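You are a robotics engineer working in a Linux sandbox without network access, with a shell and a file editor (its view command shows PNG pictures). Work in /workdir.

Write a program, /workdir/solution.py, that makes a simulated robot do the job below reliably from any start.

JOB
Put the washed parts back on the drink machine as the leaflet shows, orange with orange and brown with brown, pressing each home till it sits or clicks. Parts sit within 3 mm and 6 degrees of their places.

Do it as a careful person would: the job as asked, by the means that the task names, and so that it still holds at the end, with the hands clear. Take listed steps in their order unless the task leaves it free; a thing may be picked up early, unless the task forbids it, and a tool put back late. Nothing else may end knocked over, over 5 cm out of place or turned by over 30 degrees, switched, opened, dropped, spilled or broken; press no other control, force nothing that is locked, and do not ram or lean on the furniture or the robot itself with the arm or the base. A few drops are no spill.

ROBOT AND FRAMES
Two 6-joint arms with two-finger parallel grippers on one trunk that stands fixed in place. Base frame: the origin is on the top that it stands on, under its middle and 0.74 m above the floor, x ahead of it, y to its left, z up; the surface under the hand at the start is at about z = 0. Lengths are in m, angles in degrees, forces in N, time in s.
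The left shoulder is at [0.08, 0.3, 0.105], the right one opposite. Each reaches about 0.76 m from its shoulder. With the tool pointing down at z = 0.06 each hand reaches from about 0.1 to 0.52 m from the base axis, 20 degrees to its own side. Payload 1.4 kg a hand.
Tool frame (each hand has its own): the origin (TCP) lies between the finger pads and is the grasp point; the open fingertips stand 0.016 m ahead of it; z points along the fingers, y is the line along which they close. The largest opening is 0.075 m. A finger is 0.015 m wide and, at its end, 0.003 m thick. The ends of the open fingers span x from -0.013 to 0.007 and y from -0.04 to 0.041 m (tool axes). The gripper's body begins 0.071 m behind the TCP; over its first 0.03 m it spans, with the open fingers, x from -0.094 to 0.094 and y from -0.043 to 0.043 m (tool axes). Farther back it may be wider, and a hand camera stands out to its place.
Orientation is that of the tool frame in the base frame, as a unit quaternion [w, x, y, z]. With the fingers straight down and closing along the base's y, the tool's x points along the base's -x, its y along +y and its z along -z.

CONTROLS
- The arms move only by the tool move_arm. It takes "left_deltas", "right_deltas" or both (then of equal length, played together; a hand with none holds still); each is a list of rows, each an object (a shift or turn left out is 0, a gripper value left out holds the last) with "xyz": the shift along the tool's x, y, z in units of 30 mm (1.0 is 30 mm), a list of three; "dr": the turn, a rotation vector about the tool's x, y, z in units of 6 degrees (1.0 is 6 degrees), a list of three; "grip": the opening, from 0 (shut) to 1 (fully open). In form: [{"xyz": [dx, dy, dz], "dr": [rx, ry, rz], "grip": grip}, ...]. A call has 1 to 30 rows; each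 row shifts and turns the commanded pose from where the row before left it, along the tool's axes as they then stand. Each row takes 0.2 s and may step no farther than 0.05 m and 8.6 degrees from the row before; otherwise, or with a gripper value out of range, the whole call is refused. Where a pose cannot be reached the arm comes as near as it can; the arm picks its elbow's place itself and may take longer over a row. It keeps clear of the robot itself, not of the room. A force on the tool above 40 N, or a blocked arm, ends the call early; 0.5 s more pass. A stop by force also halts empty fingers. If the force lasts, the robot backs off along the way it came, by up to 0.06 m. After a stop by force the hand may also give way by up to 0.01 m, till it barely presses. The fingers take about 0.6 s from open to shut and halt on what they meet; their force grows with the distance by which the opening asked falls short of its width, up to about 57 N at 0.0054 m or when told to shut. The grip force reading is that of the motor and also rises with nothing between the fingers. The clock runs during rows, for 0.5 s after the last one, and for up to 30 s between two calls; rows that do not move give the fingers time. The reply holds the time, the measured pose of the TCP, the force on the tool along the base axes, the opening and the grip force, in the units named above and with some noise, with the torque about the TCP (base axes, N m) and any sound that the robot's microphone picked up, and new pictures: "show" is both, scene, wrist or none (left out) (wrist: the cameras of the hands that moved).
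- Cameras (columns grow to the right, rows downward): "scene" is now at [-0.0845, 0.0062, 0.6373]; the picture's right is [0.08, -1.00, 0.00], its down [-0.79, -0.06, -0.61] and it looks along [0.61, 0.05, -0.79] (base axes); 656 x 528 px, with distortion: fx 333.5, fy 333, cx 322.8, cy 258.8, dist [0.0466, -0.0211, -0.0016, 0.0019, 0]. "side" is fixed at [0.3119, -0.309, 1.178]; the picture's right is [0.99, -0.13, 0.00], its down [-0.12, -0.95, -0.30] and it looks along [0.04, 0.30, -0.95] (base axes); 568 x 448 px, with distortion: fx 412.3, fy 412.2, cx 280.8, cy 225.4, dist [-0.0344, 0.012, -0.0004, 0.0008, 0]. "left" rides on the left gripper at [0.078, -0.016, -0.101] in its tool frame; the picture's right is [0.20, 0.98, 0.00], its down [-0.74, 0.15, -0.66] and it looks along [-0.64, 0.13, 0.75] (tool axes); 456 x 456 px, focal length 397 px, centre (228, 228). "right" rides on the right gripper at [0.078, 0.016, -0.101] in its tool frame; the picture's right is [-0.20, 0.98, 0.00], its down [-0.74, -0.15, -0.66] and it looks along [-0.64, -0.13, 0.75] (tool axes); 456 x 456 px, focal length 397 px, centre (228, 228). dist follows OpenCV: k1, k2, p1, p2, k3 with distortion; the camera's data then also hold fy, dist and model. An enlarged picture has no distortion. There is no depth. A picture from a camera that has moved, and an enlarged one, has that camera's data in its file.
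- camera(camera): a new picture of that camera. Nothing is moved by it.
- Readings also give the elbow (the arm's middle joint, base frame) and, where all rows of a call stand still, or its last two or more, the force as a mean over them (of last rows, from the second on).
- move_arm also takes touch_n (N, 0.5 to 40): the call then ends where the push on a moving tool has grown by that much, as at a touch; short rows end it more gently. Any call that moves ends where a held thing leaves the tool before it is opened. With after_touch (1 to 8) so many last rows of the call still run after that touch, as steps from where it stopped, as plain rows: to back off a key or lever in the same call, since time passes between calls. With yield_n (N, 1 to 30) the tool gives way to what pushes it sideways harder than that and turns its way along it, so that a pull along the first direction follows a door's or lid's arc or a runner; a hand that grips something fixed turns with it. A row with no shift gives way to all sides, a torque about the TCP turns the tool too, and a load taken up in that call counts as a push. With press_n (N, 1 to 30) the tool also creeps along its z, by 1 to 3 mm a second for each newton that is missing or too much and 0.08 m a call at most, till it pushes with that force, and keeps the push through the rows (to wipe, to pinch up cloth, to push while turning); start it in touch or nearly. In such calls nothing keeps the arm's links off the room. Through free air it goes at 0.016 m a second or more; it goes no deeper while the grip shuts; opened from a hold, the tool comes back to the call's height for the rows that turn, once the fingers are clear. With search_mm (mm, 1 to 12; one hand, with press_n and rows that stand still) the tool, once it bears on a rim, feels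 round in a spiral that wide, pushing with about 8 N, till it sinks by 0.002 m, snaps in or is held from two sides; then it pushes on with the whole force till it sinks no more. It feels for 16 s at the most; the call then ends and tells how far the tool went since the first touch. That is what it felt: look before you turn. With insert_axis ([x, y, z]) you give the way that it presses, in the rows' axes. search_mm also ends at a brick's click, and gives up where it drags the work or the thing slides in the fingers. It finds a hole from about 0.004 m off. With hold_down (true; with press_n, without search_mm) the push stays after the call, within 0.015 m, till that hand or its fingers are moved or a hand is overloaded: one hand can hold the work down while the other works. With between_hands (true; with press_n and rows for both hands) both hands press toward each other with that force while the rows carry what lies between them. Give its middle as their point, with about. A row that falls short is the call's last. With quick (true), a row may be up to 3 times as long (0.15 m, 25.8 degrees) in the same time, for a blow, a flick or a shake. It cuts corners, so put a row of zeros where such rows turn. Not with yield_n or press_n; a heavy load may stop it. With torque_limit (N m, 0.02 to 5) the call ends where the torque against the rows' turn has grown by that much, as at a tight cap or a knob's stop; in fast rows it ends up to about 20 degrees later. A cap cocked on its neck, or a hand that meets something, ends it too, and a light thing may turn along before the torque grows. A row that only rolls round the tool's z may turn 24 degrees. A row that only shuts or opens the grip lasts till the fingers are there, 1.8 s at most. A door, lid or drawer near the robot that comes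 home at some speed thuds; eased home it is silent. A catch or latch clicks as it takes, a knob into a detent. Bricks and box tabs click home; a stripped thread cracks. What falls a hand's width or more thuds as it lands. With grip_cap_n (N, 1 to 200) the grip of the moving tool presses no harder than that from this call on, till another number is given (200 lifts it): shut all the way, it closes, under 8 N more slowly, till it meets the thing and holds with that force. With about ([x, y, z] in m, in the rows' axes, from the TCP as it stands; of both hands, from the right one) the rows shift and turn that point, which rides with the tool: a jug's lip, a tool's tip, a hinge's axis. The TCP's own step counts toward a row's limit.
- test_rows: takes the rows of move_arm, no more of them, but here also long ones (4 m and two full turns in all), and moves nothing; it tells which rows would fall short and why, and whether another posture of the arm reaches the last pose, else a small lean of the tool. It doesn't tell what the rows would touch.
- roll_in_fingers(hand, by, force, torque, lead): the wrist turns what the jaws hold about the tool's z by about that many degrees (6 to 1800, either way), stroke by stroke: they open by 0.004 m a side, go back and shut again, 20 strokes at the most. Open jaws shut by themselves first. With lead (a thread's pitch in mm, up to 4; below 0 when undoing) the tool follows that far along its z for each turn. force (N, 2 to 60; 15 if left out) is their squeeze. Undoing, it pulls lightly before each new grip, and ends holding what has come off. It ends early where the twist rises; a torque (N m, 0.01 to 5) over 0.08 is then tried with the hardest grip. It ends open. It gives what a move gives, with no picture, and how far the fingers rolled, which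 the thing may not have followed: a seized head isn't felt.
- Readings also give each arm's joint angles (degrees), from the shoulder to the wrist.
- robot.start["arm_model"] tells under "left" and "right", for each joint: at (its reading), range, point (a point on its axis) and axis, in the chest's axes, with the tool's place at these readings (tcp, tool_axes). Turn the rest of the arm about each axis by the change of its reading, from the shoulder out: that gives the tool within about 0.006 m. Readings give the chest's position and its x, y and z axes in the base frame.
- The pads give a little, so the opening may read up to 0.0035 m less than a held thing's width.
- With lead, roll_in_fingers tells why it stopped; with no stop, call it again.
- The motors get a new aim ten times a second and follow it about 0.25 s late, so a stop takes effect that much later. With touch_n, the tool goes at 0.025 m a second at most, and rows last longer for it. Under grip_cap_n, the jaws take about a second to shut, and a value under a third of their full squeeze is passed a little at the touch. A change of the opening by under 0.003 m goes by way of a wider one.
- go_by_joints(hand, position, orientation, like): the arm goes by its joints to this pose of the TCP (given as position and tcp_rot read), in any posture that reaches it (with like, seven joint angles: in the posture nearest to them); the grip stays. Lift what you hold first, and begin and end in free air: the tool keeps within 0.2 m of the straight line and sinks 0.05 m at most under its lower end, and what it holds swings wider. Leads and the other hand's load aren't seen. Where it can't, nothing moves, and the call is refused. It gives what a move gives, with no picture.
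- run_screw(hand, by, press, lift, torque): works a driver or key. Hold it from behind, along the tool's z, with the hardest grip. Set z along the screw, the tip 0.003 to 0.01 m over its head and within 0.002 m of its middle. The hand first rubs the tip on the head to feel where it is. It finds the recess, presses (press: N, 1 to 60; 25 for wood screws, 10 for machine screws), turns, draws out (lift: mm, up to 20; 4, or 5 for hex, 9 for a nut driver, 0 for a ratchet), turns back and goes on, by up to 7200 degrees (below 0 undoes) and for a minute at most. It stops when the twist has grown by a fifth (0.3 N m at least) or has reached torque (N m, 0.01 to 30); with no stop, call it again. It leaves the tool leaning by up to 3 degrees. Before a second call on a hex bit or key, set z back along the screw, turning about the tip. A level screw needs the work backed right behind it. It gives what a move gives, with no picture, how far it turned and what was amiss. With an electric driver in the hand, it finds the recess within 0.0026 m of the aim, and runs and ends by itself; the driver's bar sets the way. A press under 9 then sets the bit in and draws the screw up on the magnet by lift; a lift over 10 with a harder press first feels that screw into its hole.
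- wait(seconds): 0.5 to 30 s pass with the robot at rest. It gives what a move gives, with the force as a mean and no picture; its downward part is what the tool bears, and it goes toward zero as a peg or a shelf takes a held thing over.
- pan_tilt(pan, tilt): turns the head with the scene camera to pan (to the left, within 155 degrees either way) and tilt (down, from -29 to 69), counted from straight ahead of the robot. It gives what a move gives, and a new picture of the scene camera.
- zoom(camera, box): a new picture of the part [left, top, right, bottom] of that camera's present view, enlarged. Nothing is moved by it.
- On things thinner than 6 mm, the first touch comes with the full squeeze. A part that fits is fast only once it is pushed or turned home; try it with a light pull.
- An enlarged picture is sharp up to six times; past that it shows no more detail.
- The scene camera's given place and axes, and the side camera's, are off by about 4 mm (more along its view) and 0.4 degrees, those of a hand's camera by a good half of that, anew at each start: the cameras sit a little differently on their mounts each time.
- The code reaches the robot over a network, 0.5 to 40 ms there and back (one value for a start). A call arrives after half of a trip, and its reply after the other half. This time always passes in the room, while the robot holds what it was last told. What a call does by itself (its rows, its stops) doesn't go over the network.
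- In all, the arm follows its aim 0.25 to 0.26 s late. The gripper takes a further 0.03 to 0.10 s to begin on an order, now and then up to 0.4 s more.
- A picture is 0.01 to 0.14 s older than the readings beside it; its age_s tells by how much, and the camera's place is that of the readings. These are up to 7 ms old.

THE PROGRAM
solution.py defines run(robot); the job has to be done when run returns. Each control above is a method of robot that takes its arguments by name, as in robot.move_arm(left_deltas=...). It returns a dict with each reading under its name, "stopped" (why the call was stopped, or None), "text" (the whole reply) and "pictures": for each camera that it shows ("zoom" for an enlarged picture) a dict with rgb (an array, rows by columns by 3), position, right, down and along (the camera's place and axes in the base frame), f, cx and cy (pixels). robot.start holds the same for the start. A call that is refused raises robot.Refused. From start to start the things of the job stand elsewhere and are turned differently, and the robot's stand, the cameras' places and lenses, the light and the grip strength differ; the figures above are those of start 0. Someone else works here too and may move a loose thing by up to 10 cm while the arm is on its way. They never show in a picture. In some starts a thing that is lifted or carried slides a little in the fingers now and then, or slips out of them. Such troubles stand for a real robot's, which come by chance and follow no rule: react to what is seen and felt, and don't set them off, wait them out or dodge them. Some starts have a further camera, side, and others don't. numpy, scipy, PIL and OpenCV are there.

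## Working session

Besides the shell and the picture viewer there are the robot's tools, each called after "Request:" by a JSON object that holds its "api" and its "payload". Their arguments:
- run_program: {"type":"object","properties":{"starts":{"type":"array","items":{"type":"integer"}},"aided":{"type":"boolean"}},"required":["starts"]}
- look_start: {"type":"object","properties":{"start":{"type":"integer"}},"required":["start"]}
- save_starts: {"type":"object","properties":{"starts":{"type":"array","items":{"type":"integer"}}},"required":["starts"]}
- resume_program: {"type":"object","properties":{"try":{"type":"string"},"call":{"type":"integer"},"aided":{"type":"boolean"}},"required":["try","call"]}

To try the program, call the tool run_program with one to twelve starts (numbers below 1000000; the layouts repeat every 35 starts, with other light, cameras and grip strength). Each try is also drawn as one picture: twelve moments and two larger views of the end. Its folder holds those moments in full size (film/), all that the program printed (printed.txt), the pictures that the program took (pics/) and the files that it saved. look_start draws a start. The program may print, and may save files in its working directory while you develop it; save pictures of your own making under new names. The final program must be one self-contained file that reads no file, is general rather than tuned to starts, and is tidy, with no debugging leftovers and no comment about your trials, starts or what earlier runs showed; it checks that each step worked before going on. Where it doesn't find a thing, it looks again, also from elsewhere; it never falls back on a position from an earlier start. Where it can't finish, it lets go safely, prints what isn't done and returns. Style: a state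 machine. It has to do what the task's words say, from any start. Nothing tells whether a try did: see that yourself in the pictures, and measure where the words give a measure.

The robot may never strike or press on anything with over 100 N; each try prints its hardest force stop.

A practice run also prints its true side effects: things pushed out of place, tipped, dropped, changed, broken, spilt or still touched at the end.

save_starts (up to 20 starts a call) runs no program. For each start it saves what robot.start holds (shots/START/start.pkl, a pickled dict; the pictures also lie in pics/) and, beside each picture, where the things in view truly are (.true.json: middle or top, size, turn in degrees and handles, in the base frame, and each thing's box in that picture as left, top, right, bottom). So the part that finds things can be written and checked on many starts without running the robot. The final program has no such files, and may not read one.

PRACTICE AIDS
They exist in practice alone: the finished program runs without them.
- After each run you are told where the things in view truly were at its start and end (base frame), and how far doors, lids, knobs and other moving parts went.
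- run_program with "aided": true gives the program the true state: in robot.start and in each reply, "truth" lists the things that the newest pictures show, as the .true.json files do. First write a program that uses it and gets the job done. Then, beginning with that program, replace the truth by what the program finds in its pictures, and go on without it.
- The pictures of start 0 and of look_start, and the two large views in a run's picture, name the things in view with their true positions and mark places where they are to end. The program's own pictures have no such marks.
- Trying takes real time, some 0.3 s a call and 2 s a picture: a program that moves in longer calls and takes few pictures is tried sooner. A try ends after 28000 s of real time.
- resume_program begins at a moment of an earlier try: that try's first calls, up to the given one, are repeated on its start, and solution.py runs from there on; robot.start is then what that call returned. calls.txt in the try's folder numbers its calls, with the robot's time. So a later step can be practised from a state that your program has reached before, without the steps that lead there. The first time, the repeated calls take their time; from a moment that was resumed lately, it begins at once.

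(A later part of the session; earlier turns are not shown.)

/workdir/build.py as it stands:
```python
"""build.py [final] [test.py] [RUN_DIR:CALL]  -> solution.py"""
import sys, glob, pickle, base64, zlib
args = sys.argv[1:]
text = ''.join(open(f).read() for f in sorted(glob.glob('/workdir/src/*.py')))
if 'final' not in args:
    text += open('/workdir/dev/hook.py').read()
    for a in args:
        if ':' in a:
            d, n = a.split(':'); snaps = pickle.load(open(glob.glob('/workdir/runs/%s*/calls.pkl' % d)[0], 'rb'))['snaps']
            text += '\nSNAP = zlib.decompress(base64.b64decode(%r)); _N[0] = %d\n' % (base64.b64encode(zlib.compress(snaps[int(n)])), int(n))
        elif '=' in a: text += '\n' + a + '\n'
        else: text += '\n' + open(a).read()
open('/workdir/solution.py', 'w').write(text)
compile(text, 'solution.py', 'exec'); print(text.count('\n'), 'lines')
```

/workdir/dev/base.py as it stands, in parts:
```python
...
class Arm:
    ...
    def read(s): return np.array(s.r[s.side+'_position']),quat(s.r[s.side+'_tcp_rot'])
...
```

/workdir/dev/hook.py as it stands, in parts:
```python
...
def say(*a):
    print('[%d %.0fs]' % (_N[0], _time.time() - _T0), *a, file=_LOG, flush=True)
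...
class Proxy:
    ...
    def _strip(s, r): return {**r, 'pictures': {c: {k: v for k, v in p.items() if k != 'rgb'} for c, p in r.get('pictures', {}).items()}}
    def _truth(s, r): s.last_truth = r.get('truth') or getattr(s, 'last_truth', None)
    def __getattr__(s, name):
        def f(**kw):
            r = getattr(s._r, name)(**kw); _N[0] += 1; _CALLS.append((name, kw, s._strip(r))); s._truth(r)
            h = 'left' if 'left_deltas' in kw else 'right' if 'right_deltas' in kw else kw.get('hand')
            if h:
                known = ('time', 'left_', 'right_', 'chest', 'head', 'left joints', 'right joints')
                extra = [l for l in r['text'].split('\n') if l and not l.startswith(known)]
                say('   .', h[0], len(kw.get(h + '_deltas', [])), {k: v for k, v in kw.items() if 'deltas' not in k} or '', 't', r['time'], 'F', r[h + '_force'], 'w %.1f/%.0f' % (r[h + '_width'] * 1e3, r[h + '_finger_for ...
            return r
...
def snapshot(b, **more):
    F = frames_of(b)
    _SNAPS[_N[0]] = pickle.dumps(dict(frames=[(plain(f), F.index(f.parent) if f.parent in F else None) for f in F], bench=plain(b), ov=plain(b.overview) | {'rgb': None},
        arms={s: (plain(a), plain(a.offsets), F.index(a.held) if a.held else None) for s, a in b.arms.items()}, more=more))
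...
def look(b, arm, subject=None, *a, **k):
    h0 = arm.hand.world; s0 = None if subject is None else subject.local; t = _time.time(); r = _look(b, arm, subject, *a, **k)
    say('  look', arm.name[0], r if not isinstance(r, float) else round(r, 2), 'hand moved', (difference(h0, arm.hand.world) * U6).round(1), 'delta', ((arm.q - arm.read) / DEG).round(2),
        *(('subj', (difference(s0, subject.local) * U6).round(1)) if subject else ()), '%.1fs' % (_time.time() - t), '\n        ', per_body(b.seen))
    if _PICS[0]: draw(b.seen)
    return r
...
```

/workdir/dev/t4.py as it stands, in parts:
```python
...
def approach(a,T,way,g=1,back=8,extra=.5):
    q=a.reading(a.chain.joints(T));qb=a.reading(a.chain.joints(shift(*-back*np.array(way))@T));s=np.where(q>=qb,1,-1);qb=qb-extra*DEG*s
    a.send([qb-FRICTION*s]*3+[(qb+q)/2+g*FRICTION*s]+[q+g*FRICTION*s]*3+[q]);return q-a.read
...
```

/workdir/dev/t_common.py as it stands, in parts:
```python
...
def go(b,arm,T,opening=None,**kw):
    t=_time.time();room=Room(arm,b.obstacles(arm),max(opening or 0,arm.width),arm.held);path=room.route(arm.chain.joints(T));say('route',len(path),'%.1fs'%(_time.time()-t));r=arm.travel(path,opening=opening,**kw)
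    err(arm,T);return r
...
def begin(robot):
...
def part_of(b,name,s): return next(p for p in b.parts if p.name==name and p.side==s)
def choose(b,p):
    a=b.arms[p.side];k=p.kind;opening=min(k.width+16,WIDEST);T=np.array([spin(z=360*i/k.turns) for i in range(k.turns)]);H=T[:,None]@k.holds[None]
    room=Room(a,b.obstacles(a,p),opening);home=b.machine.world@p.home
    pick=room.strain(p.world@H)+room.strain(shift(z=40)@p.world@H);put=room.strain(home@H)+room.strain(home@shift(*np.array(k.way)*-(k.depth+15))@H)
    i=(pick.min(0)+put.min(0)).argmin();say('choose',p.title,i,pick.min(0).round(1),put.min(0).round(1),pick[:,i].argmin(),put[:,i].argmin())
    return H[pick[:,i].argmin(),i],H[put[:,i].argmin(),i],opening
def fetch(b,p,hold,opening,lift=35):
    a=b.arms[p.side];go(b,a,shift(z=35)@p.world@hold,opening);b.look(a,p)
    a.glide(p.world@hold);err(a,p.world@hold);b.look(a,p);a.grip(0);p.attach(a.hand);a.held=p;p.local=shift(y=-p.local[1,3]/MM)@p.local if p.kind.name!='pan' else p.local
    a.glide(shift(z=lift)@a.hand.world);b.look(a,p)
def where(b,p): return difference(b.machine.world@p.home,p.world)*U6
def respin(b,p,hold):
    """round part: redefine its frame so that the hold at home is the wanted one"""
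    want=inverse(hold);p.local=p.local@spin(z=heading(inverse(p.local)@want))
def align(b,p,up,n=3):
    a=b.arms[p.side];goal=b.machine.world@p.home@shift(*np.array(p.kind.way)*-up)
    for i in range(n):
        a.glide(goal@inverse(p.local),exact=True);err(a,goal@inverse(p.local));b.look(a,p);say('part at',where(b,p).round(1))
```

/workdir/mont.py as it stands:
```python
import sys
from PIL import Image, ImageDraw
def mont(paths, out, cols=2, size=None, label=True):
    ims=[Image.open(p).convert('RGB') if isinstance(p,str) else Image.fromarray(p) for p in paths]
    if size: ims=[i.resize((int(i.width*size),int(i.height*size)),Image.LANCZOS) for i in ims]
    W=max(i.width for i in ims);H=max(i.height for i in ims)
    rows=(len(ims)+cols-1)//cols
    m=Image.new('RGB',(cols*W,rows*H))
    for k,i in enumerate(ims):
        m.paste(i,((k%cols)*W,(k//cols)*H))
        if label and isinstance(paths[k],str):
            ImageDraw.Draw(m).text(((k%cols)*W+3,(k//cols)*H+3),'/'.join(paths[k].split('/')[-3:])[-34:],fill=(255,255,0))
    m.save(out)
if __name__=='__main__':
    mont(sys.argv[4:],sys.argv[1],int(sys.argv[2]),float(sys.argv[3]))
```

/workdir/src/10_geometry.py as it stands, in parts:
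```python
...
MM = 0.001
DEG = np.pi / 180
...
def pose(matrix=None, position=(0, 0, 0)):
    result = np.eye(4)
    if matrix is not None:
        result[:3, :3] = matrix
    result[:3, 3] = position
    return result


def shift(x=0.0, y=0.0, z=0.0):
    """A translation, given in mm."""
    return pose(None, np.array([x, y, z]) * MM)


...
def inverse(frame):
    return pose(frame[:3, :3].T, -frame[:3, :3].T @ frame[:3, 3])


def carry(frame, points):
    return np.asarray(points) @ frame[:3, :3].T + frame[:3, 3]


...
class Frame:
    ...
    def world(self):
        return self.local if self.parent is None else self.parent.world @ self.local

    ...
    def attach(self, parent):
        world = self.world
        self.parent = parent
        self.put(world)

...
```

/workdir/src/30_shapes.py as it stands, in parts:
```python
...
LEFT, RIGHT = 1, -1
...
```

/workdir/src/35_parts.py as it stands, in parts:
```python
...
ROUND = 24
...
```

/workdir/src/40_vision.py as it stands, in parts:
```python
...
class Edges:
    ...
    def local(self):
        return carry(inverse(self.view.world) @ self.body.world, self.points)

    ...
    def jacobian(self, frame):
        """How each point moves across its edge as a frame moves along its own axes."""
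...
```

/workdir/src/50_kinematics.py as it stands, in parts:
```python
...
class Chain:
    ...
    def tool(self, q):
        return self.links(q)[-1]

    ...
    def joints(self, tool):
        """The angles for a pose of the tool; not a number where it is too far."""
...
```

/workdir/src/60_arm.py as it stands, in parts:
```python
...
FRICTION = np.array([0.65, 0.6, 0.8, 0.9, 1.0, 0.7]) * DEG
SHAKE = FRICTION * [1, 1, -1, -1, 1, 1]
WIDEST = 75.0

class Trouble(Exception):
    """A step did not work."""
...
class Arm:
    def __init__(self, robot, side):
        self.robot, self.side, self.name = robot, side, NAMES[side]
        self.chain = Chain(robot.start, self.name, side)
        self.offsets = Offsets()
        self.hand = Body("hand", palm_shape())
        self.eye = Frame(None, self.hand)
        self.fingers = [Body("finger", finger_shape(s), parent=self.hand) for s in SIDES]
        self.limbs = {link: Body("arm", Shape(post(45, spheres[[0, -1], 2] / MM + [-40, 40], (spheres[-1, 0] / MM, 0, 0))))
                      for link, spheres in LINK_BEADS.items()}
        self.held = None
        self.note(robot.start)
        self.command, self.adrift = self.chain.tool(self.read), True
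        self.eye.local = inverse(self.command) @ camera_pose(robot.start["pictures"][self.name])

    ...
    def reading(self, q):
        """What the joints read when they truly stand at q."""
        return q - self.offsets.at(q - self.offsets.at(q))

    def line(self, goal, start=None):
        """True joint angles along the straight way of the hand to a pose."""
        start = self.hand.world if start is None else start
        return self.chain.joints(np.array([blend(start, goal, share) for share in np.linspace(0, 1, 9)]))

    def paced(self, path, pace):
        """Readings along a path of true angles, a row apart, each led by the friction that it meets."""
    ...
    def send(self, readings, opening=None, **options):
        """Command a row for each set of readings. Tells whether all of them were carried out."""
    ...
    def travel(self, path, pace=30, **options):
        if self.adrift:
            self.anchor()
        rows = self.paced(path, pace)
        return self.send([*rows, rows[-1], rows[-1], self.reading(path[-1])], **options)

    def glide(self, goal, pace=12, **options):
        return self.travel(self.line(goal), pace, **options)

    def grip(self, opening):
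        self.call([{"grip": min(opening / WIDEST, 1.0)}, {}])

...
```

Request:
{"api": "resume_program", "payload": {"try": "012_start3", "call": 52}}

```text
start 3: the program ran to its end; ended at 278 s after 65 calls; force stops 0; side effects: dm nozzle0 is still touched; picture: runs/013_start3/film.png
truly, at the start (base frame, m): mixing funnel middle [0.26, 0.288, 0.028], turned -90.0 degrees; steam trap middle [0.265, 0.205, 0.016], turned -90.0 degrees; auger middle [0.4, 0.225, 0.023], turned -90.0 degrees; mixing funnel middle [0.26, -0.227, 0.028], turned -96.0 degrees; steam trap middle [0.274, -0.145, 0.016], turned -96.0 degrees; auger middle [0.406, -0.179, 0.023], turned -96.0 degrees; drip pan middle [0.54, 0.29, 0.017], turned -90.0 degrees; drip grille middle [0.535, -0.289, 0.019], turned -96.0 degrees; front panel middle [0.435, -0.142, 0.036], turned -6.0 degrees; outlet nozzle middle [0.26, 0.355, 0.025], turned -90.0 degrees; orange canister middle [0.4, 0.298, 0.048], turned -90.0 degrees; powder chute middle [0.262, 0.428, 0.03], turned -90.0 degrees; canister lid middle [0.405, 0.395, 0.019], turned -90.0 degrees; outlet nozzle middle [0.253, -0.294, 0.025], turned -96.0 degrees; cocoa canister middle [0.398, -0.252, 0.048], turned -96.0 degrees; powder chute middle [0.247, -0.367, 0.03], turned -96.0 degrees
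truly, at the end (base frame, m): mixing funnel middle [0.26, 0.288, 0.028], turned -90.0 degrees; steam trap middle [0.265, 0.205, 0.016], turned -90.0 degrees; auger middle [0.4, 0.225, 0.023], turned -90.0 degrees; mixing funnel middle [0.26, -0.227, 0.028], turned -96.0 degrees; steam trap middle [0.274, -0.145, 0.016], turned -96.0 degrees; auger middle [0.406, -0.179, 0.023], turned -96.0 degrees; drip pan middle [0.54, 0.29, 0.017], turned -90.0 degrees; drip grille middle [0.535, -0.289, 0.019], turned -96.0 degrees; front panel middle [0.435, -0.142, 0.036], turned -6.0 degrees; outlet nozzle middle [0.294, 0.09, 0.149], turned 165.0 degrees; orange canister middle [0.4, 0.298, 0.048], turned -90.0 degrees; powder chute middle [0.262, 0.428, 0.03], turned -90.0 degrees; canister lid middle [0.405, 0.395, 0.019], turned -90.0 degrees; outlet nozzle middle [0.253, -0.294, 0.025], turned -96.0 degrees; cocoa canister middle [0.398, -0.252, 0.048], turned -96.0 degrees; powder chute middle [0.247, -0.367, 0.03], turned -96.0 degrees
```

```bash
cd /workdir && ls runs | tail -1 && head -3 runs/012*/calls.txt; wc -l runs/012*/calls.txt; grep  "RES" runs/013*/log.txt | cut -c1-220; tail -5 runs/013*/log.txt
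```

```text
013_start3
1 3.3 s move_arm
2 6.4 s move_arm
3 7.5 s pan_tilt
67 runs/012_start3/calls.txt
[65 43s] RES one e [-0.06 -0.43  0.07  0.03 -0.26  0.03] [0.13 0.11 0.15 0.12 0.11 0.09] 
RES   read [ 0.85 -0.01 -1.56] [0.45 0.48 0.41] true [ 0.75  0.07 -1.72] [0.84 0.51 0.37]
[78 73s] RES d8 e [ 0.25 -0.21 -0.14 -0.06  0.24  0.08] [0.13 0.1  0.23 0.16 0.11 0.11] 
RES   read [-0.1   1.09 -2.09] [0.51 0.88 0.92] true [ 0.01  1.62 -2.08] [0.59 0.69 0.97]
[91 104s] RES d8b e [ 0.25 -0.16 -0.32  0.07  0.22  0.17] [0.09 0.16 0.37 0.19 0.09 0.11] 
RES   read [-0.11  1.3  -2.69] [0.62 0.52 1.13] true [-0.55  1.35 -3.21] [0.53 0.27 0.93]
[104 155s] RES d14 e [ 0.19 -0.24 -0.31  0.2   0.17  0.12] [0.12 0.09 0.13 0.14 0.1  0.11] 
RES   read [ 0.27  0.63 -2.76] [0.45 0.58 0.54] true [ 0.15  0.46 -2.86] [0.45 0.32 0.65]
[117 190s] RES d6 e [ 0.18 -0.3  -0.32  0.37  0.19  0.16] [0.17 0.16 0.2  0.25 0.14 0.13] 
RES   read [ 0.66 -0.01 -2.89] [0.58 0.82 0.6 ] true [ 0.64 -0.45 -2.93] [0.35 0.33 0.34]
[117 190s]   look l 0.76 hand moved [-0.1  0.5 -0.  -0.1  0.   0. ] delta [-0.34 -1.06  0.96  0.06 -0.73  1.73] subj [-0.2  0.   0.1 -0.   0.1  0. ] 1.2s 
         machine:0.76/609 pan:0.65/38 Lnozzle:0.74/114
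[117 190s] RES d6 e [ 0.18 -0.3  -0.32  0.37  0.19  0.16] [0.17 0.16 0.2  0.25 0.14 0.13] 
RES   read [ 0.66 -0.01 -2.89] [0.58 0.82 0.6 ] true [ 0.64 -0.45 -2.93] [0.35 0.33 0.34]
[117 190s] END
```

```bash
cd /workdir
python3 - <<'E'
p='/workdir/src/60_arm.py';s=open(p).read()
s=s.replace("SHAKE = FRICTION * [1, 1, -1, -1, 1, 1]\n","STIFFNESS = np.array([80.0, 80.0, 80.0, 10.0, 10.0, 10.0])\n")
s=s.replace("        self.held = None\n","        self.held, self.trim = None, np.zeros(6)\n")
s=s.replace('''        rows = self.paced(path, pace)
        return self.send([*rows, rows[-1], rows[-1], self.reading(path[-1])], **options)
''','''        self.trim = self.trim * np.exp(-np.linalg.norm(path[-1] - self.q) / 0.5)
        rows = self.paced(path, pace)
        return self.send(np.array([*rows, rows[-1], rows[-1], self.reading(path[-1])]) + self.trim, **options)
''')
s=s.replace('''    def grip(''','''    def approach(self, goal, way, point, within=0.5):
        """Come to a pose along a way, over and over, till a point of the hand lies on its line within so many mm."""
        q, back = self.reading(self.chain.joints(np.array([goal, pose(None, -6 * MM * way) @ goal])))
        side = np.where(q >= back, 1, -1)
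        lead, back = 1.2 * FRICTION * side, back - 0.4 * DEG * side
        for gain in (0.9, 0.7, 0.5, 0.5):
            if not self.send(np.array([*[back - lead] * 3, (back + q) / 2 + lead, *[q + lead] * 3, q]) + self.trim):
                return False
            self.trim = np.clip(self.trim + gain * (q - self.read), -1.5 * DEG, 1.5 * DEG)
            miss = (carry(self.hand.world, point) - carry(goal, point)) / MM
            if np.linalg.norm(np.cross(miss, way)) < within and abs(miss @ way) < 3 * within:
                break
        return True

    def yielding(self, q, force, point):
        """How far the command has to lead the joints for a force (N, world axes) at a point of the hand."""
        force = self.chain.tool(q)[:3, :3].T @ force
        return self.chain.jacobian(q).T @ np.r_[force, np.cross(point, force)] / STIFFNESS

    def push(self, goal, way, point, force, pace=4, wiggle=0.0):
        """Go straight to a pose and bear on it with a force along a way, circling with another; then ease off."""
        path = self.line(goal)
        rows, q = self.paced(path, pace), self.reading(path[-1])
        lead, across = self.yielding(q, force * way, point), np.linalg.svd(way[None])[2][1:]
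        rows += [q + lead * share for share in (0.3, 0.6, 1, 1, 1)]
        if wiggle:
            angles = np.arange(12) * np.pi / 3
            rows += [q + lead + self.yielding(q, wiggle * across.T @ [np.cos(a), np.sin(a)], point) for a in angles]
        return self.send(np.array([*rows, q + lead]) + self.trim)

    def ease(self):
        """Stop pushing."""
        return self.send([self.read + self.trim] * 2)

    def grip(''')
open(p,'w').write(s)
p='/workdir/dev/t_common.py';s=open(p).read()
i=s.index('def align(')
s=s[:i]+'''def target(b,p,out): return b.machine.world@p.home@shift(*np.array(p.kind.way)*-out)@inverse(p.local)
def wayof(b,p): return (b.machine.world@p.home)[:3,:3]@np.array(p.kind.way,float)
def align(b,p,out,n=4,off=(0,0,0)):
    a=b.arms[p.side];w=np.array(p.kind.way)
    for i in range(n):
        a.approach(shift(*off)@target(b,p,out),wayof(b,p),p.local[:3,3]);b.look(a,p);e=where(b,p);say('part at',e.round(1))
        if np.linalg.norm(np.cross(e[:3]-off,w))<.7: break
def seat(b,p,h2,op,press=(10,20,30)):
    a=b.arms[p.side];k=p.kind
    if k.turns==ROUND: respin(b,p,h2)
    go(b,a,target(b,p,k.depth+18));b.look(a,p);say('part at',where(b,p).round(1));snapshot(b,h2=h2,op=op)
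    for off in ((0,0,0),(0,0,0),(1.5,0,0),(-1.5,0,0),None):
        if off is None: raise Trouble('not in')
        align(b,p,k.depth+4,off=off)
        a.push(shift(*off)@target(b,p,max(k.depth-6,0)),wayof(b,p),p.local[:3,3],3,wiggle=1.5);say('engage read',where(b,p).round(1));b.look(a,p);say('engage look',where(b,p).round(1))
        if where(b,p)[2]<k.depth-2: break
    snapshot(b,h2=h2,op=op)
    for F in (4,*press):
        a.push(target(b,p,0),wayof(b,p),p.local[:3,3],F);say('F',F,'read',where(b,p).round(1))
    a.ease();b.look(a,p);say('pressed',where(b,p).round(1))
    a.grip(op);p.attach(b.machine);a.held=None;p.local=p.home;a.glide(shift(z=12)@a.hand.world@shift(z=-25));b.look(a,p);say('released',where(b,p).round(1));snapshot(b)
def do(b,name,s):
    p=part_of(b,name,s);say('=====',p.title);h,h2,op=choose(b,p);fetch(b,p,h,op);seat(b,p,h2,op)
'''
open(p,'w').write(s)
E
cat > dev/t5.py <<'E'
def test(robot):
    b=begin(robot)
    for n in('nozzle','funnel','trap','canister','chute','lid'): do(b,n,LEFT)
E
python3 build.py dev/t_common.py dev/t5.py; cat > lg <<'E'
#!/bin/bash
# lg RUN [from-pattern]: compact log
f=$(ls -d /workdir/runs/$1*|head -1)/log.txt
grep -v "^         " $f | sed -e 's/delta \[[^]]*\]//' -e 's/hand moved//' -e 's/  */ /g' -e 's/\[ /[/g' | cut -c1-${W:-170}
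E
chmod +x lg
```

```text
1360 lines
```

Request:
{"api": "run_program", "payload": {"starts": [3]}}

```text
start 3: the program ran to its end; ended at 144 s after 71 calls; force stops 0; side effects: dm nozzle0 is still touched; picture: runs/014_start3/film.png
truly, at the start (base frame, m): mixing funnel middle [0.26, 0.288, 0.028], turned -90.0 degrees; steam trap middle [0.265, 0.205, 0.016], turned -90.0 degrees; auger middle [0.4, 0.225, 0.023], turned -90.0 degrees; mixing funnel middle [0.26, -0.227, 0.028], turned -96.0 degrees; steam trap middle [0.274, -0.145, 0.016], turned -96.0 degrees; auger middle [0.406, -0.179, 0.023], turned -96.0 degrees; drip pan middle [0.54, 0.29, 0.017], turned -90.0 degrees; drip grille middle [0.535, -0.289, 0.019], turned -96.0 degrees; front panel middle [0.435, -0.142, 0.036], turned -6.0 degrees; outlet nozzle middle [0.26, 0.355, 0.025], turned -90.0 degrees; orange canister middle [0.4, 0.298, 0.048], turned -90.0 degrees; powder chute middle [0.262, 0.428, 0.03], turned -90.0 degrees; canister lid middle [0.405, 0.395, 0.019], turned -90.0 degrees; outlet nozzle middle [0.253, -0.294, 0.025], turned -96.0 degrees; cocoa canister middle [0.398, -0.252, 0.048], turned -96.0 degrees; powder chute middle [0.247, -0.367, 0.03], turned -96.0 degrees
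truly, at the end (base frame, m): mixing funnel middle [0.26, 0.288, 0.028], turned -90.0 degrees; steam trap middle [0.265, 0.205, 0.016], turned -90.0 degrees; auger middle [0.4, 0.225, 0.023], turned -90.0 degrees; mixing funnel middle [0.26, -0.227, 0.028], turned -96.0 degrees; steam trap middle [0.274, -0.145, 0.016], turned -96.0 degrees; auger middle [0.406, -0.179, 0.023], turned -96.0 degrees; drip pan middle [0.54, 0.29, 0.017], turned -90.0 degrees; drip grille middle [0.535, -0.289, 0.019], turned -96.0 degrees; front panel middle [0.435, -0.142, 0.036], turned -6.0 degrees; outlet nozzle middle [0.292, 0.089, 0.141], turned 165.0 degrees; orange canister middle [0.4, 0.298, 0.048], turned -90.0 degrees; powder chute middle [0.262, 0.428, 0.03], turned -90.0 degrees; canister lid middle [0.405, 0.395, 0.019], turned -90.0 degrees; outlet nozzle middle [0.253, -0.294, 0.025], turned -96.0 degrees; cocoa canister middle [0.398, -0.252, 0.048], turned -96.0 degrees; powder chute middle [0.247, -0.367, 0.03], turned -96.0 degrees
^^^^^^^^^^^^^
  File "solution.py", line 1360, in test
    for n in('nozzle','funnel','trap','canister','chute','lid'): do(b,n,LEFT)
                                                                 ~~^^^^^^^^^^
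  File "solution.py", line 1356, in do
    p=part_of(b,name,s);say('=====',p.title);h,h2,op=choose(b,p);fetch(b,p,h,op);seat(b,p,h2,op)
                                                                                 ~~~~^^^^^^^^^^^
  File "solution.py", line 1346, in seat
    if off is None: raise Trouble('not in')
                    ^^^^^^^^^^^^^^^^^^^^^^^
<run_path>.Trouble: not in
```

```bash
cd /workdir && ./lg 014 | sed -n '/=====/,$p' | grep -v "^\[[0-9]* [0-9]*s\] \(route\|err\|look\)" | head -150
```

```text
[20 43s] ===== left nozzle
[20 43s] choose left nozzle 7 [1.2 1.1 1.1 1.1 1.2 1.2 1.2 1.2 1.3 1.3] [inf inf 4.7 4. 3.7 3.6 3.5 3.4 3.4 3.4] 6 23
[21 44s] . l 12 t 45.8 F [0.0, 1.2, 0.5] w 43.0/0
[23 48s] . l 6 t 49.1 F [-0.2, 0.9, 0.4] w 43.0/0
[25 50s] . l 2 t 50.9 F [0.2, -0.2, 0.0] w 24.8/56
[26 53s] . l 6 t 52.7 F [-0.4, 0.0, -1.1] w 24.8/56
[28 67s] . l 24 t 62.6 F [0.9, 0.6, -1.0] w 24.8/56
[29 69s] part at [-5.4 0.2 34.3 -0.1 -0.2 0.3]
[30 72s] . l 8 t 66.2 F [1.0, -2.6, 0.4] w 24.8/56
[31 74s] . l 8 t 68.3 F [0.5, -2.5, 0.2] w 24.8/56
[32 76s] . l 8 t 70.5 F [0.1, -0.4, 0.2] w 24.8/56
[33 77s] part at [-1.8 -0.3 25.1 -0.2 0.1 -0.4]
[34 80s] . l 8 t 73.2 F [1.9, -1.0, 0.8] w 24.8/57
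[35 82s] . l 8 t 75.4 F [0.6, 0.4, -0.7] w 24.8/56
[36 84s] . l 8 t 77.5 F [2.6, -2.4, 1.7] w 24.8/56
[37 86s] . l 8 t 79.6 F [0.1, 0.4, -0.8] w 24.8/55
[38 87s] part at [-0.7 0.1 24.5 -0.2 0.1 0.2]
[39 90s] . l 8 t 82.5 F [3.2, -2.9, 1.9] w 24.8/56
[40 92s] . l 8 t 84.6 F [2.0, -1.3, -0.2] w 24.8/56
[41 94s] . l 8 t 86.8 F [1.7, -1.9, 1.3] w 24.8/56
[42 97s] . l 8 t 88.9 F [1.9, -0.3, 1.2] w 24.8/56
[43 98s] part at [-1.4 0.4 25.5 0.2 0.1 -0.1]
[44 101s] . l 8 t 91.8 F [2.4, -2.0, 1.3] w 24.8/56
[45 101s] part at [0.7 0.6 25.6 0. 0.1 0.1]
[46 106s] . l 21 t 97.0 F [-2.4, -1.6, 6.4] w 24.8/57
[46 106s] engage read [0.5 0. 21.5 -0.7 -0.7 -0.1]
[47 108s] engage look [0.2 -0.7 22.2 -0.9 -0.9 -0.2]
[48 110s] . l 8 t 99.9 F [0.8, 0.2, -0.7] w 24.8/56
[49 112s] . l 8 t 102.0 F [0.1, 1.3, -1.0] w 24.8/56
[50 113s] part at [-0.1 0.2 24.5 -0.2 0.4 0.1]
[51 118s] . l 21 t 107.4 F [0.2, -0.2, 5.5] w 24.8/56
[51 118s] engage read [1.2 -0.2 21.9 -0.4 -0.9 0.1]
[52 120s] engage look [1.4 -0.5 22.2 -0.6 -0.9 0.1]
[53 123s] . l 8 t 110.3 F [-0.8, 1.5, -2.3] w 24.8/56
[54 124s] part at [1.3 0.1 23.6 0.1 0. -0.1]
[55 130s] . l 21 t 115.6 F [0.6, -2.5, 7.5] w 24.8/56
[55 130s] engage read [3.3 -0.5 21.6 -0.5 -0.6 -0. ]
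[56 132s] engage look [3.2 -1.5 22.1 -0.7 -0.7 -0.1]
[57 134s] . l 8 t 118.5 F [0.1, -0.7, 1.1] w 24.8/56
[58 136s] . l 8 t 120.6 F [-0.3, 0.3, -0.8] w 24.8/56
[59 138s] . l 8 t 122.7 F [0.8, -0.6, -0.3] w 24.8/57
[60 141s] . l 8 t 124.9 F [1.7, -1.0, 1.4] w 24.8/56
[61 142s] part at [-0.1 -0. 25.8 -0. -0.1 0.2]
[62 144s] . l 8 t 127.6 F [0.2, 0.0, -0.5] w 24.8/56
[63 146s] . l 8 t 129.8 F [0.2, -0.3, 0.2] w 24.8/56
[64 148s] part at [-1.9 -0.7 25.1 -0.1 0.3 0. ]
[65 150s] . l 8 t 132.6 F [0.2, 0.8, 0.7] w 24.8/56
[66 153s] . l 8 t 134.7 F [1.1, -1.3, 0.5] w 24.8/56
[67 155s] . l 8 t 136.8 F [0.3, -0.8, 0.9] w 24.8/56
[68 158s] . l 8 t 138.9 F [1.2, -1.0, 1.0] w 24.8/56
[69 159s] part at [-1.3 0.2 24.8 -0.2 0.3 0.2]
[70 167s] . l 21 t 144.3 F [1.0, -1.1, 8.3] w 24.8/56
[70 167s] engage read [-0.1 -0.4 21.8 -0.6 -0.9 0.2]
[71 168s] engage look [-0.1 -0.6 22.2 -0.6 -1.1 0.3]
[71 168s] Traceback (most recent call last):
 File "solution.py", line 1296, in run
 try: (globals().get('test') or _run)(Proxy(robot))
 File "solution.py", line 1360, in test
 for n in('nozzle','funnel','trap','canister','chute','lid'): do(b,n,LEFT)
 File "solution.py", line 1356, in do
 p=part_of(b,name,s);say('=====',p.title);h,h2,op=choose(b,p);fetch(b,p,h,op);seat(b,p,h2,op)
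 File "solution.py", line 1346, in seat
 if off is None: raise Trouble('not in')
<run_path>.Trouble: not in

[71 168s] END
```

```bash
cd /workdir && python3 - <<'E'
import cv2,numpy as np
from mont import mont
o=[]
for n in (27,45,47,52,56,71):
    im=cv2.imread('runs/014_start3/pics/%03d_left.png'%n)[::-1,::-1,::-1][245:405,140:290]
    im=(255*np.clip(im/255*2.2,0,1)**.6).astype(np.uint8);o.append(cv2.resize(im,None,fx=4,fy=4,interpolation=cv2.INTER_CUBIC))
mont(o,'pics/a.png',3)
E
```

```text
[ WARN:0@0.043] global loadsave.cpp:275 findDecoder imread_('runs/014_start3/pics/027_left.png'): can't open/read file: check file path/integrity
Traceback (most recent call last):
  File "<stdin>", line 5, in <module>
TypeError: 'NoneType' object is not subscriptable
```

View /workdir/pics/a.png

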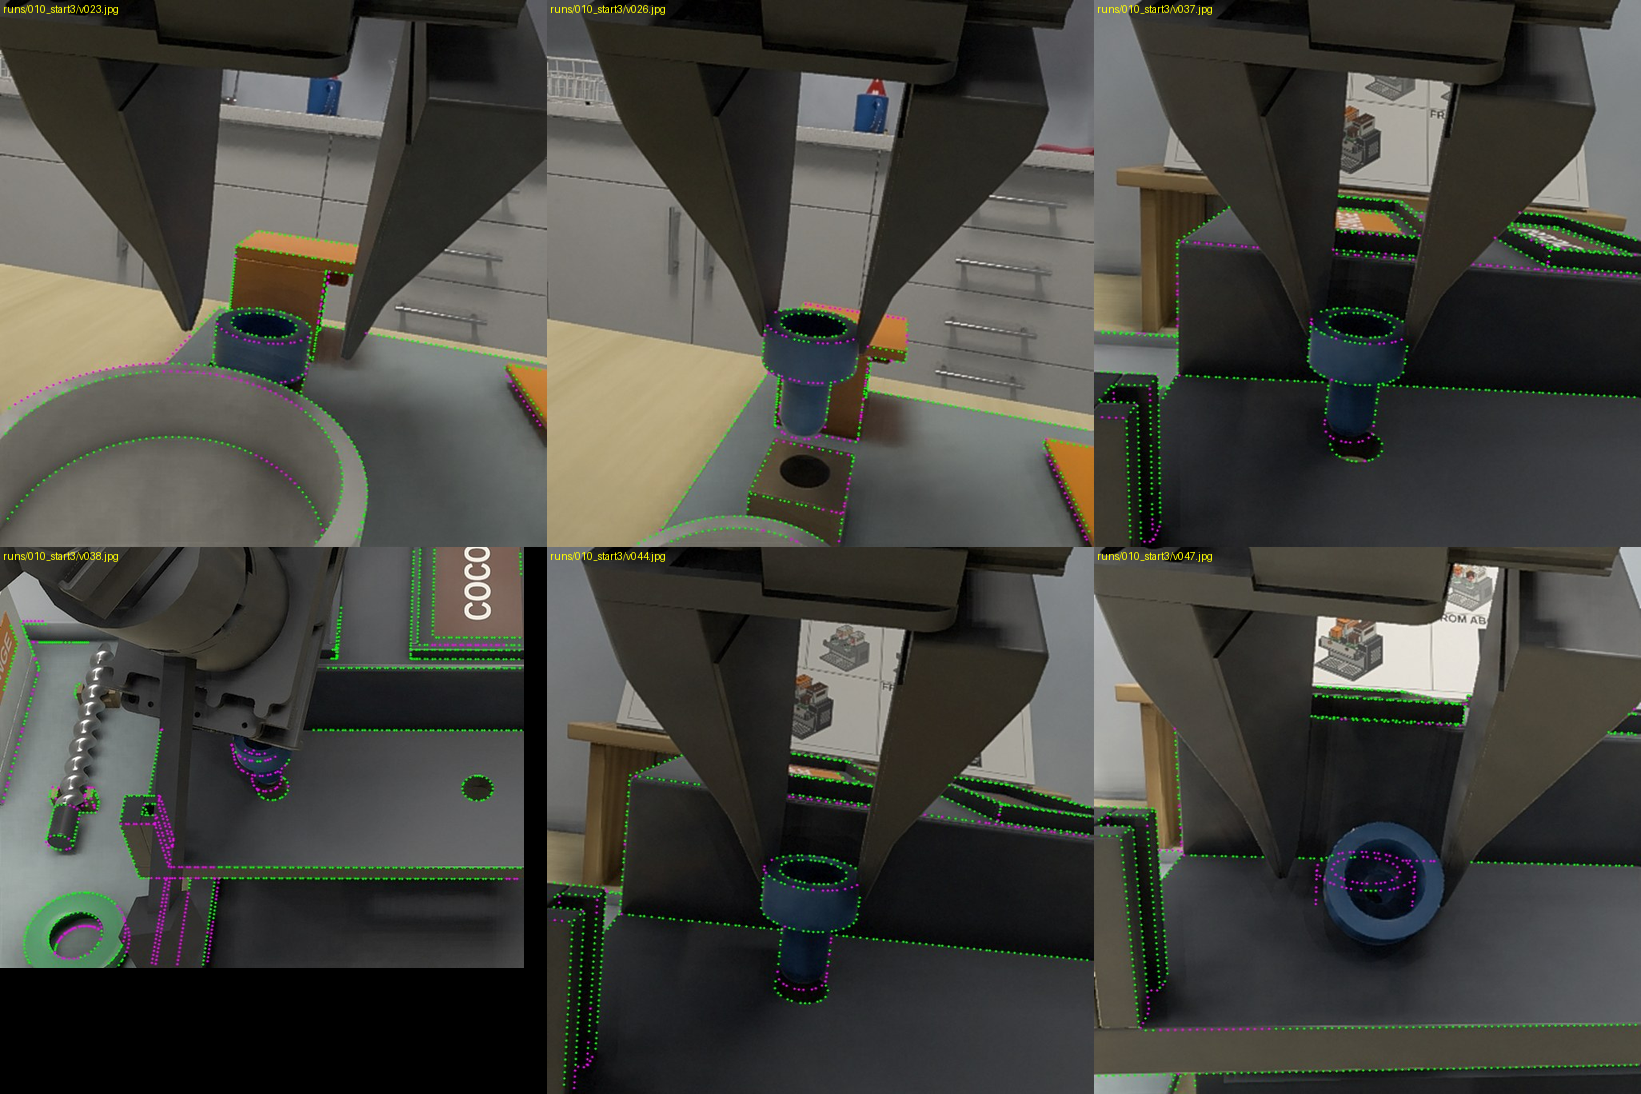

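```bash
cd /workdir && ls runs/014_start3/pics | grep png | tr '\n' ' '; python3 - <<'E'
import cv2,numpy as np
from mont import mont
o=[]
for n in (27,45,47,52,56,71):
    im=cv2.imread('runs/014_start3/pics/%03d_left.png'%(n+1))[::-1,::-1,::-1][245:405,140:290]
    im=(255*np.clip(im/255*2.2,0,1)**.6).astype(np.uint8);o.append(cv2.resize(im,None,fx=3,fy=3,interpolation=cv2.INTER_CUBIC))
mont(o,'pics/b.png',3)
E
```

```text
000_left.png 000_right.png 000_scene.png 000_side.png 006_scene.png 007_zoom.png 008_zoom.png 009_zoom.png 010_left.png 013_left.png 016_left.png 018_right.png 021_right.png 024_right.png 028_left.png 030_left.png 034_left.png 037_left.png 042_left.png 048_left.png 055_left.png 057_left.png 060_left.png 063_left.png 066_left.png 068_left.png 071_left.png 077_left.png 081_left.png 087_left.png 090_left.png [ WARN:0@0.049] global loadsave.cpp:275 findDecoder imread_('runs/014_start3/pics/046_left.png'): can't open/read file: check file path/integrity
Traceback (most recent call last):
  File "<stdin>", line 5, in <module>
TypeError: 'NoneType' object is not subscriptable
```

View /workdir/pics/b.png

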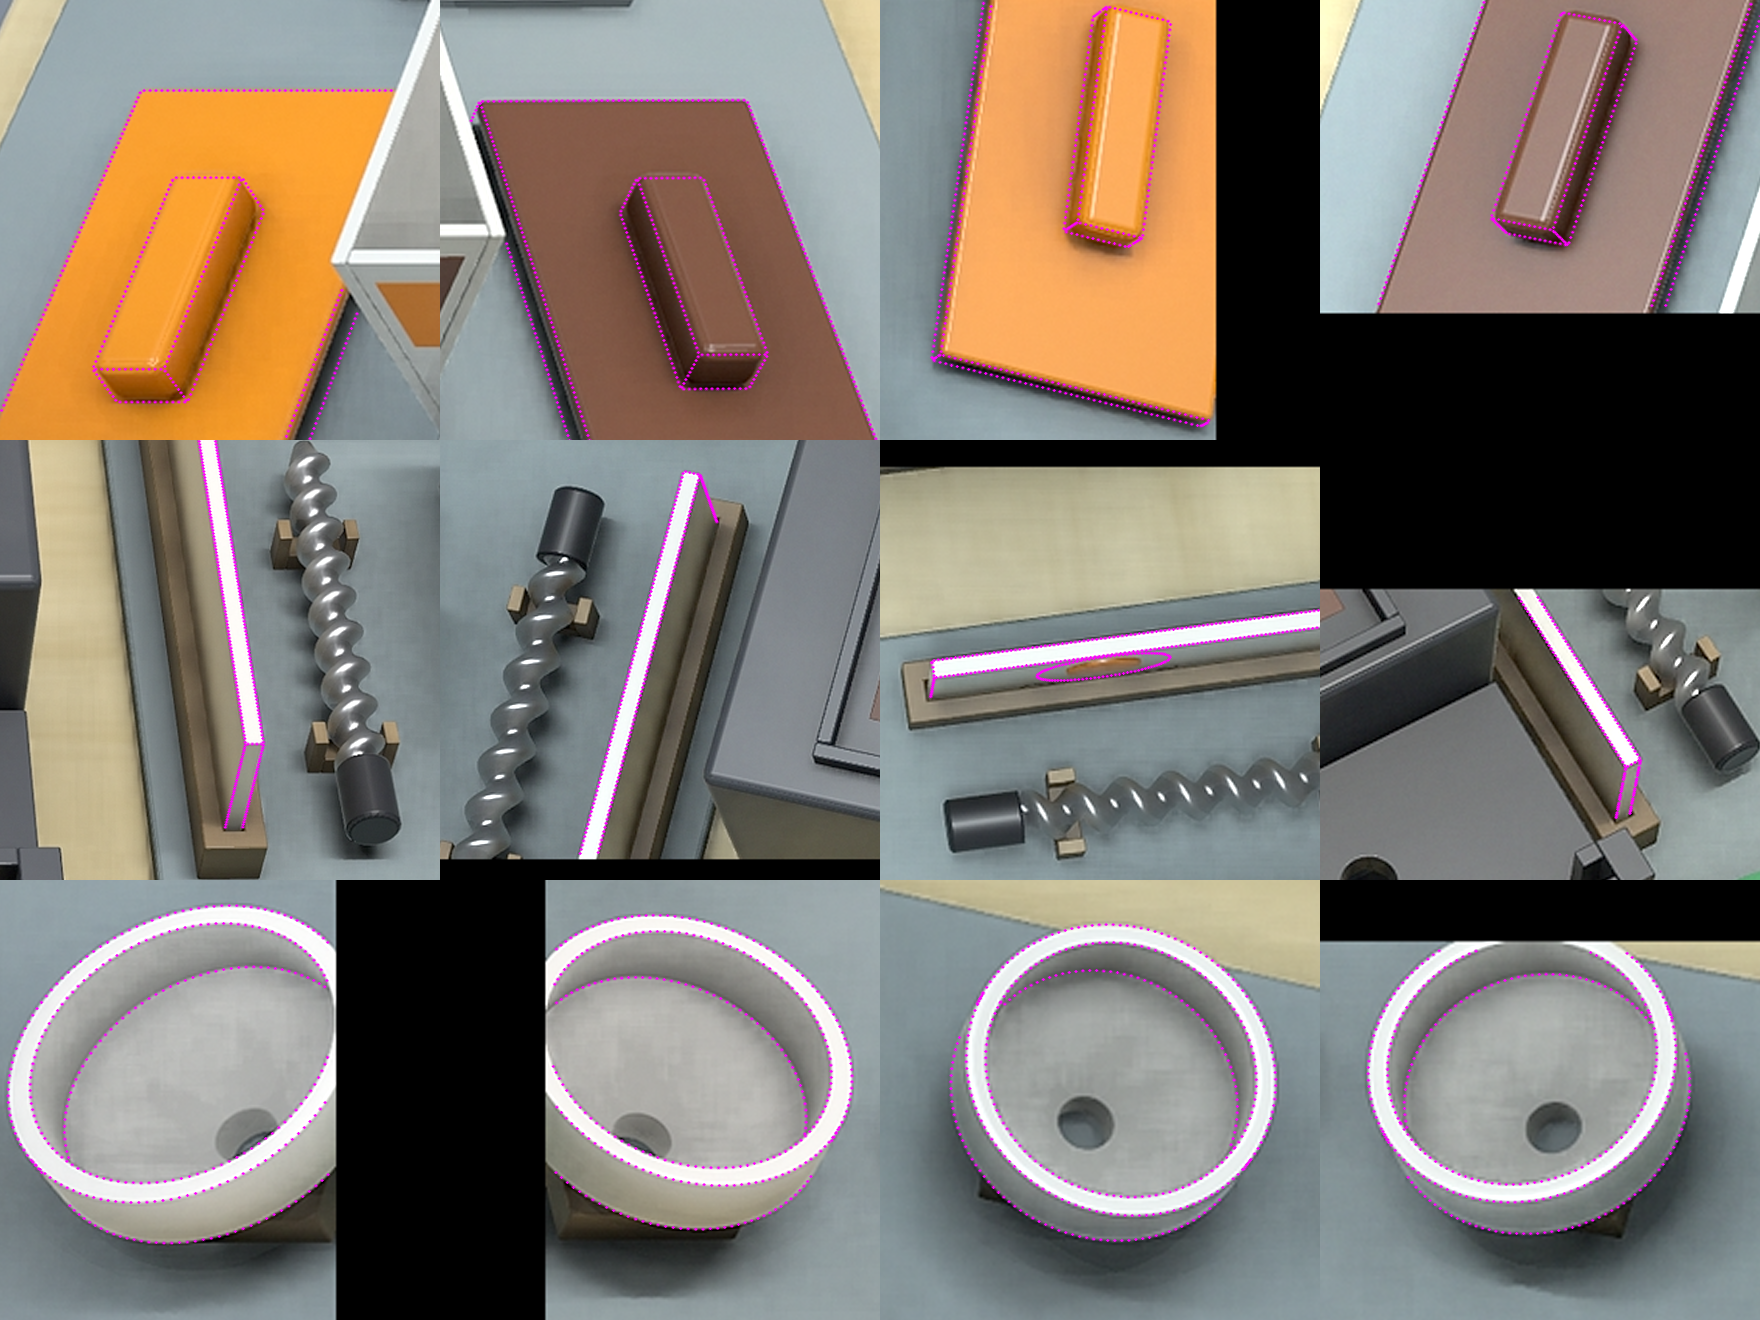

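```bash
cd /workdir && python3 - <<'E'
p='/workdir/dev/hook.py';s=open(p).read()
s=s.replace("_CALLS.append((name, kw, s._strip(r))); s._truth(r)","_CALLS.append((name, kw, s._strip(r))); s._truth(r); _CALLS[-1][2]['n'] = _N[0]\n            for c, pic in r.get('pictures', {}).items(): cv2.imwrite('p%03d%s.png' % (_N[0], c), np.asarray(pic['rgb'])[..., ::-1])")
open(p,'w').write(s)
import cv2,numpy as np
from mont import mont
o=[]
for n in (34,57,60,66,71,90):
    im=cv2.imread('runs/014_start3/pics/%03d_left.png'%(n))[::-1,::-1,::-1][245:405,140:290]
    im=(255*np.clip(im/255*2.2,0,1)**.6).astype(np.uint8);o.append(cv2.resize(im,None,fx=3,fy=3,interpolation=cv2.INTER_CUBIC))
mont(o,'pics/b.png',3);print('ok')
E
```

```text
ok
```

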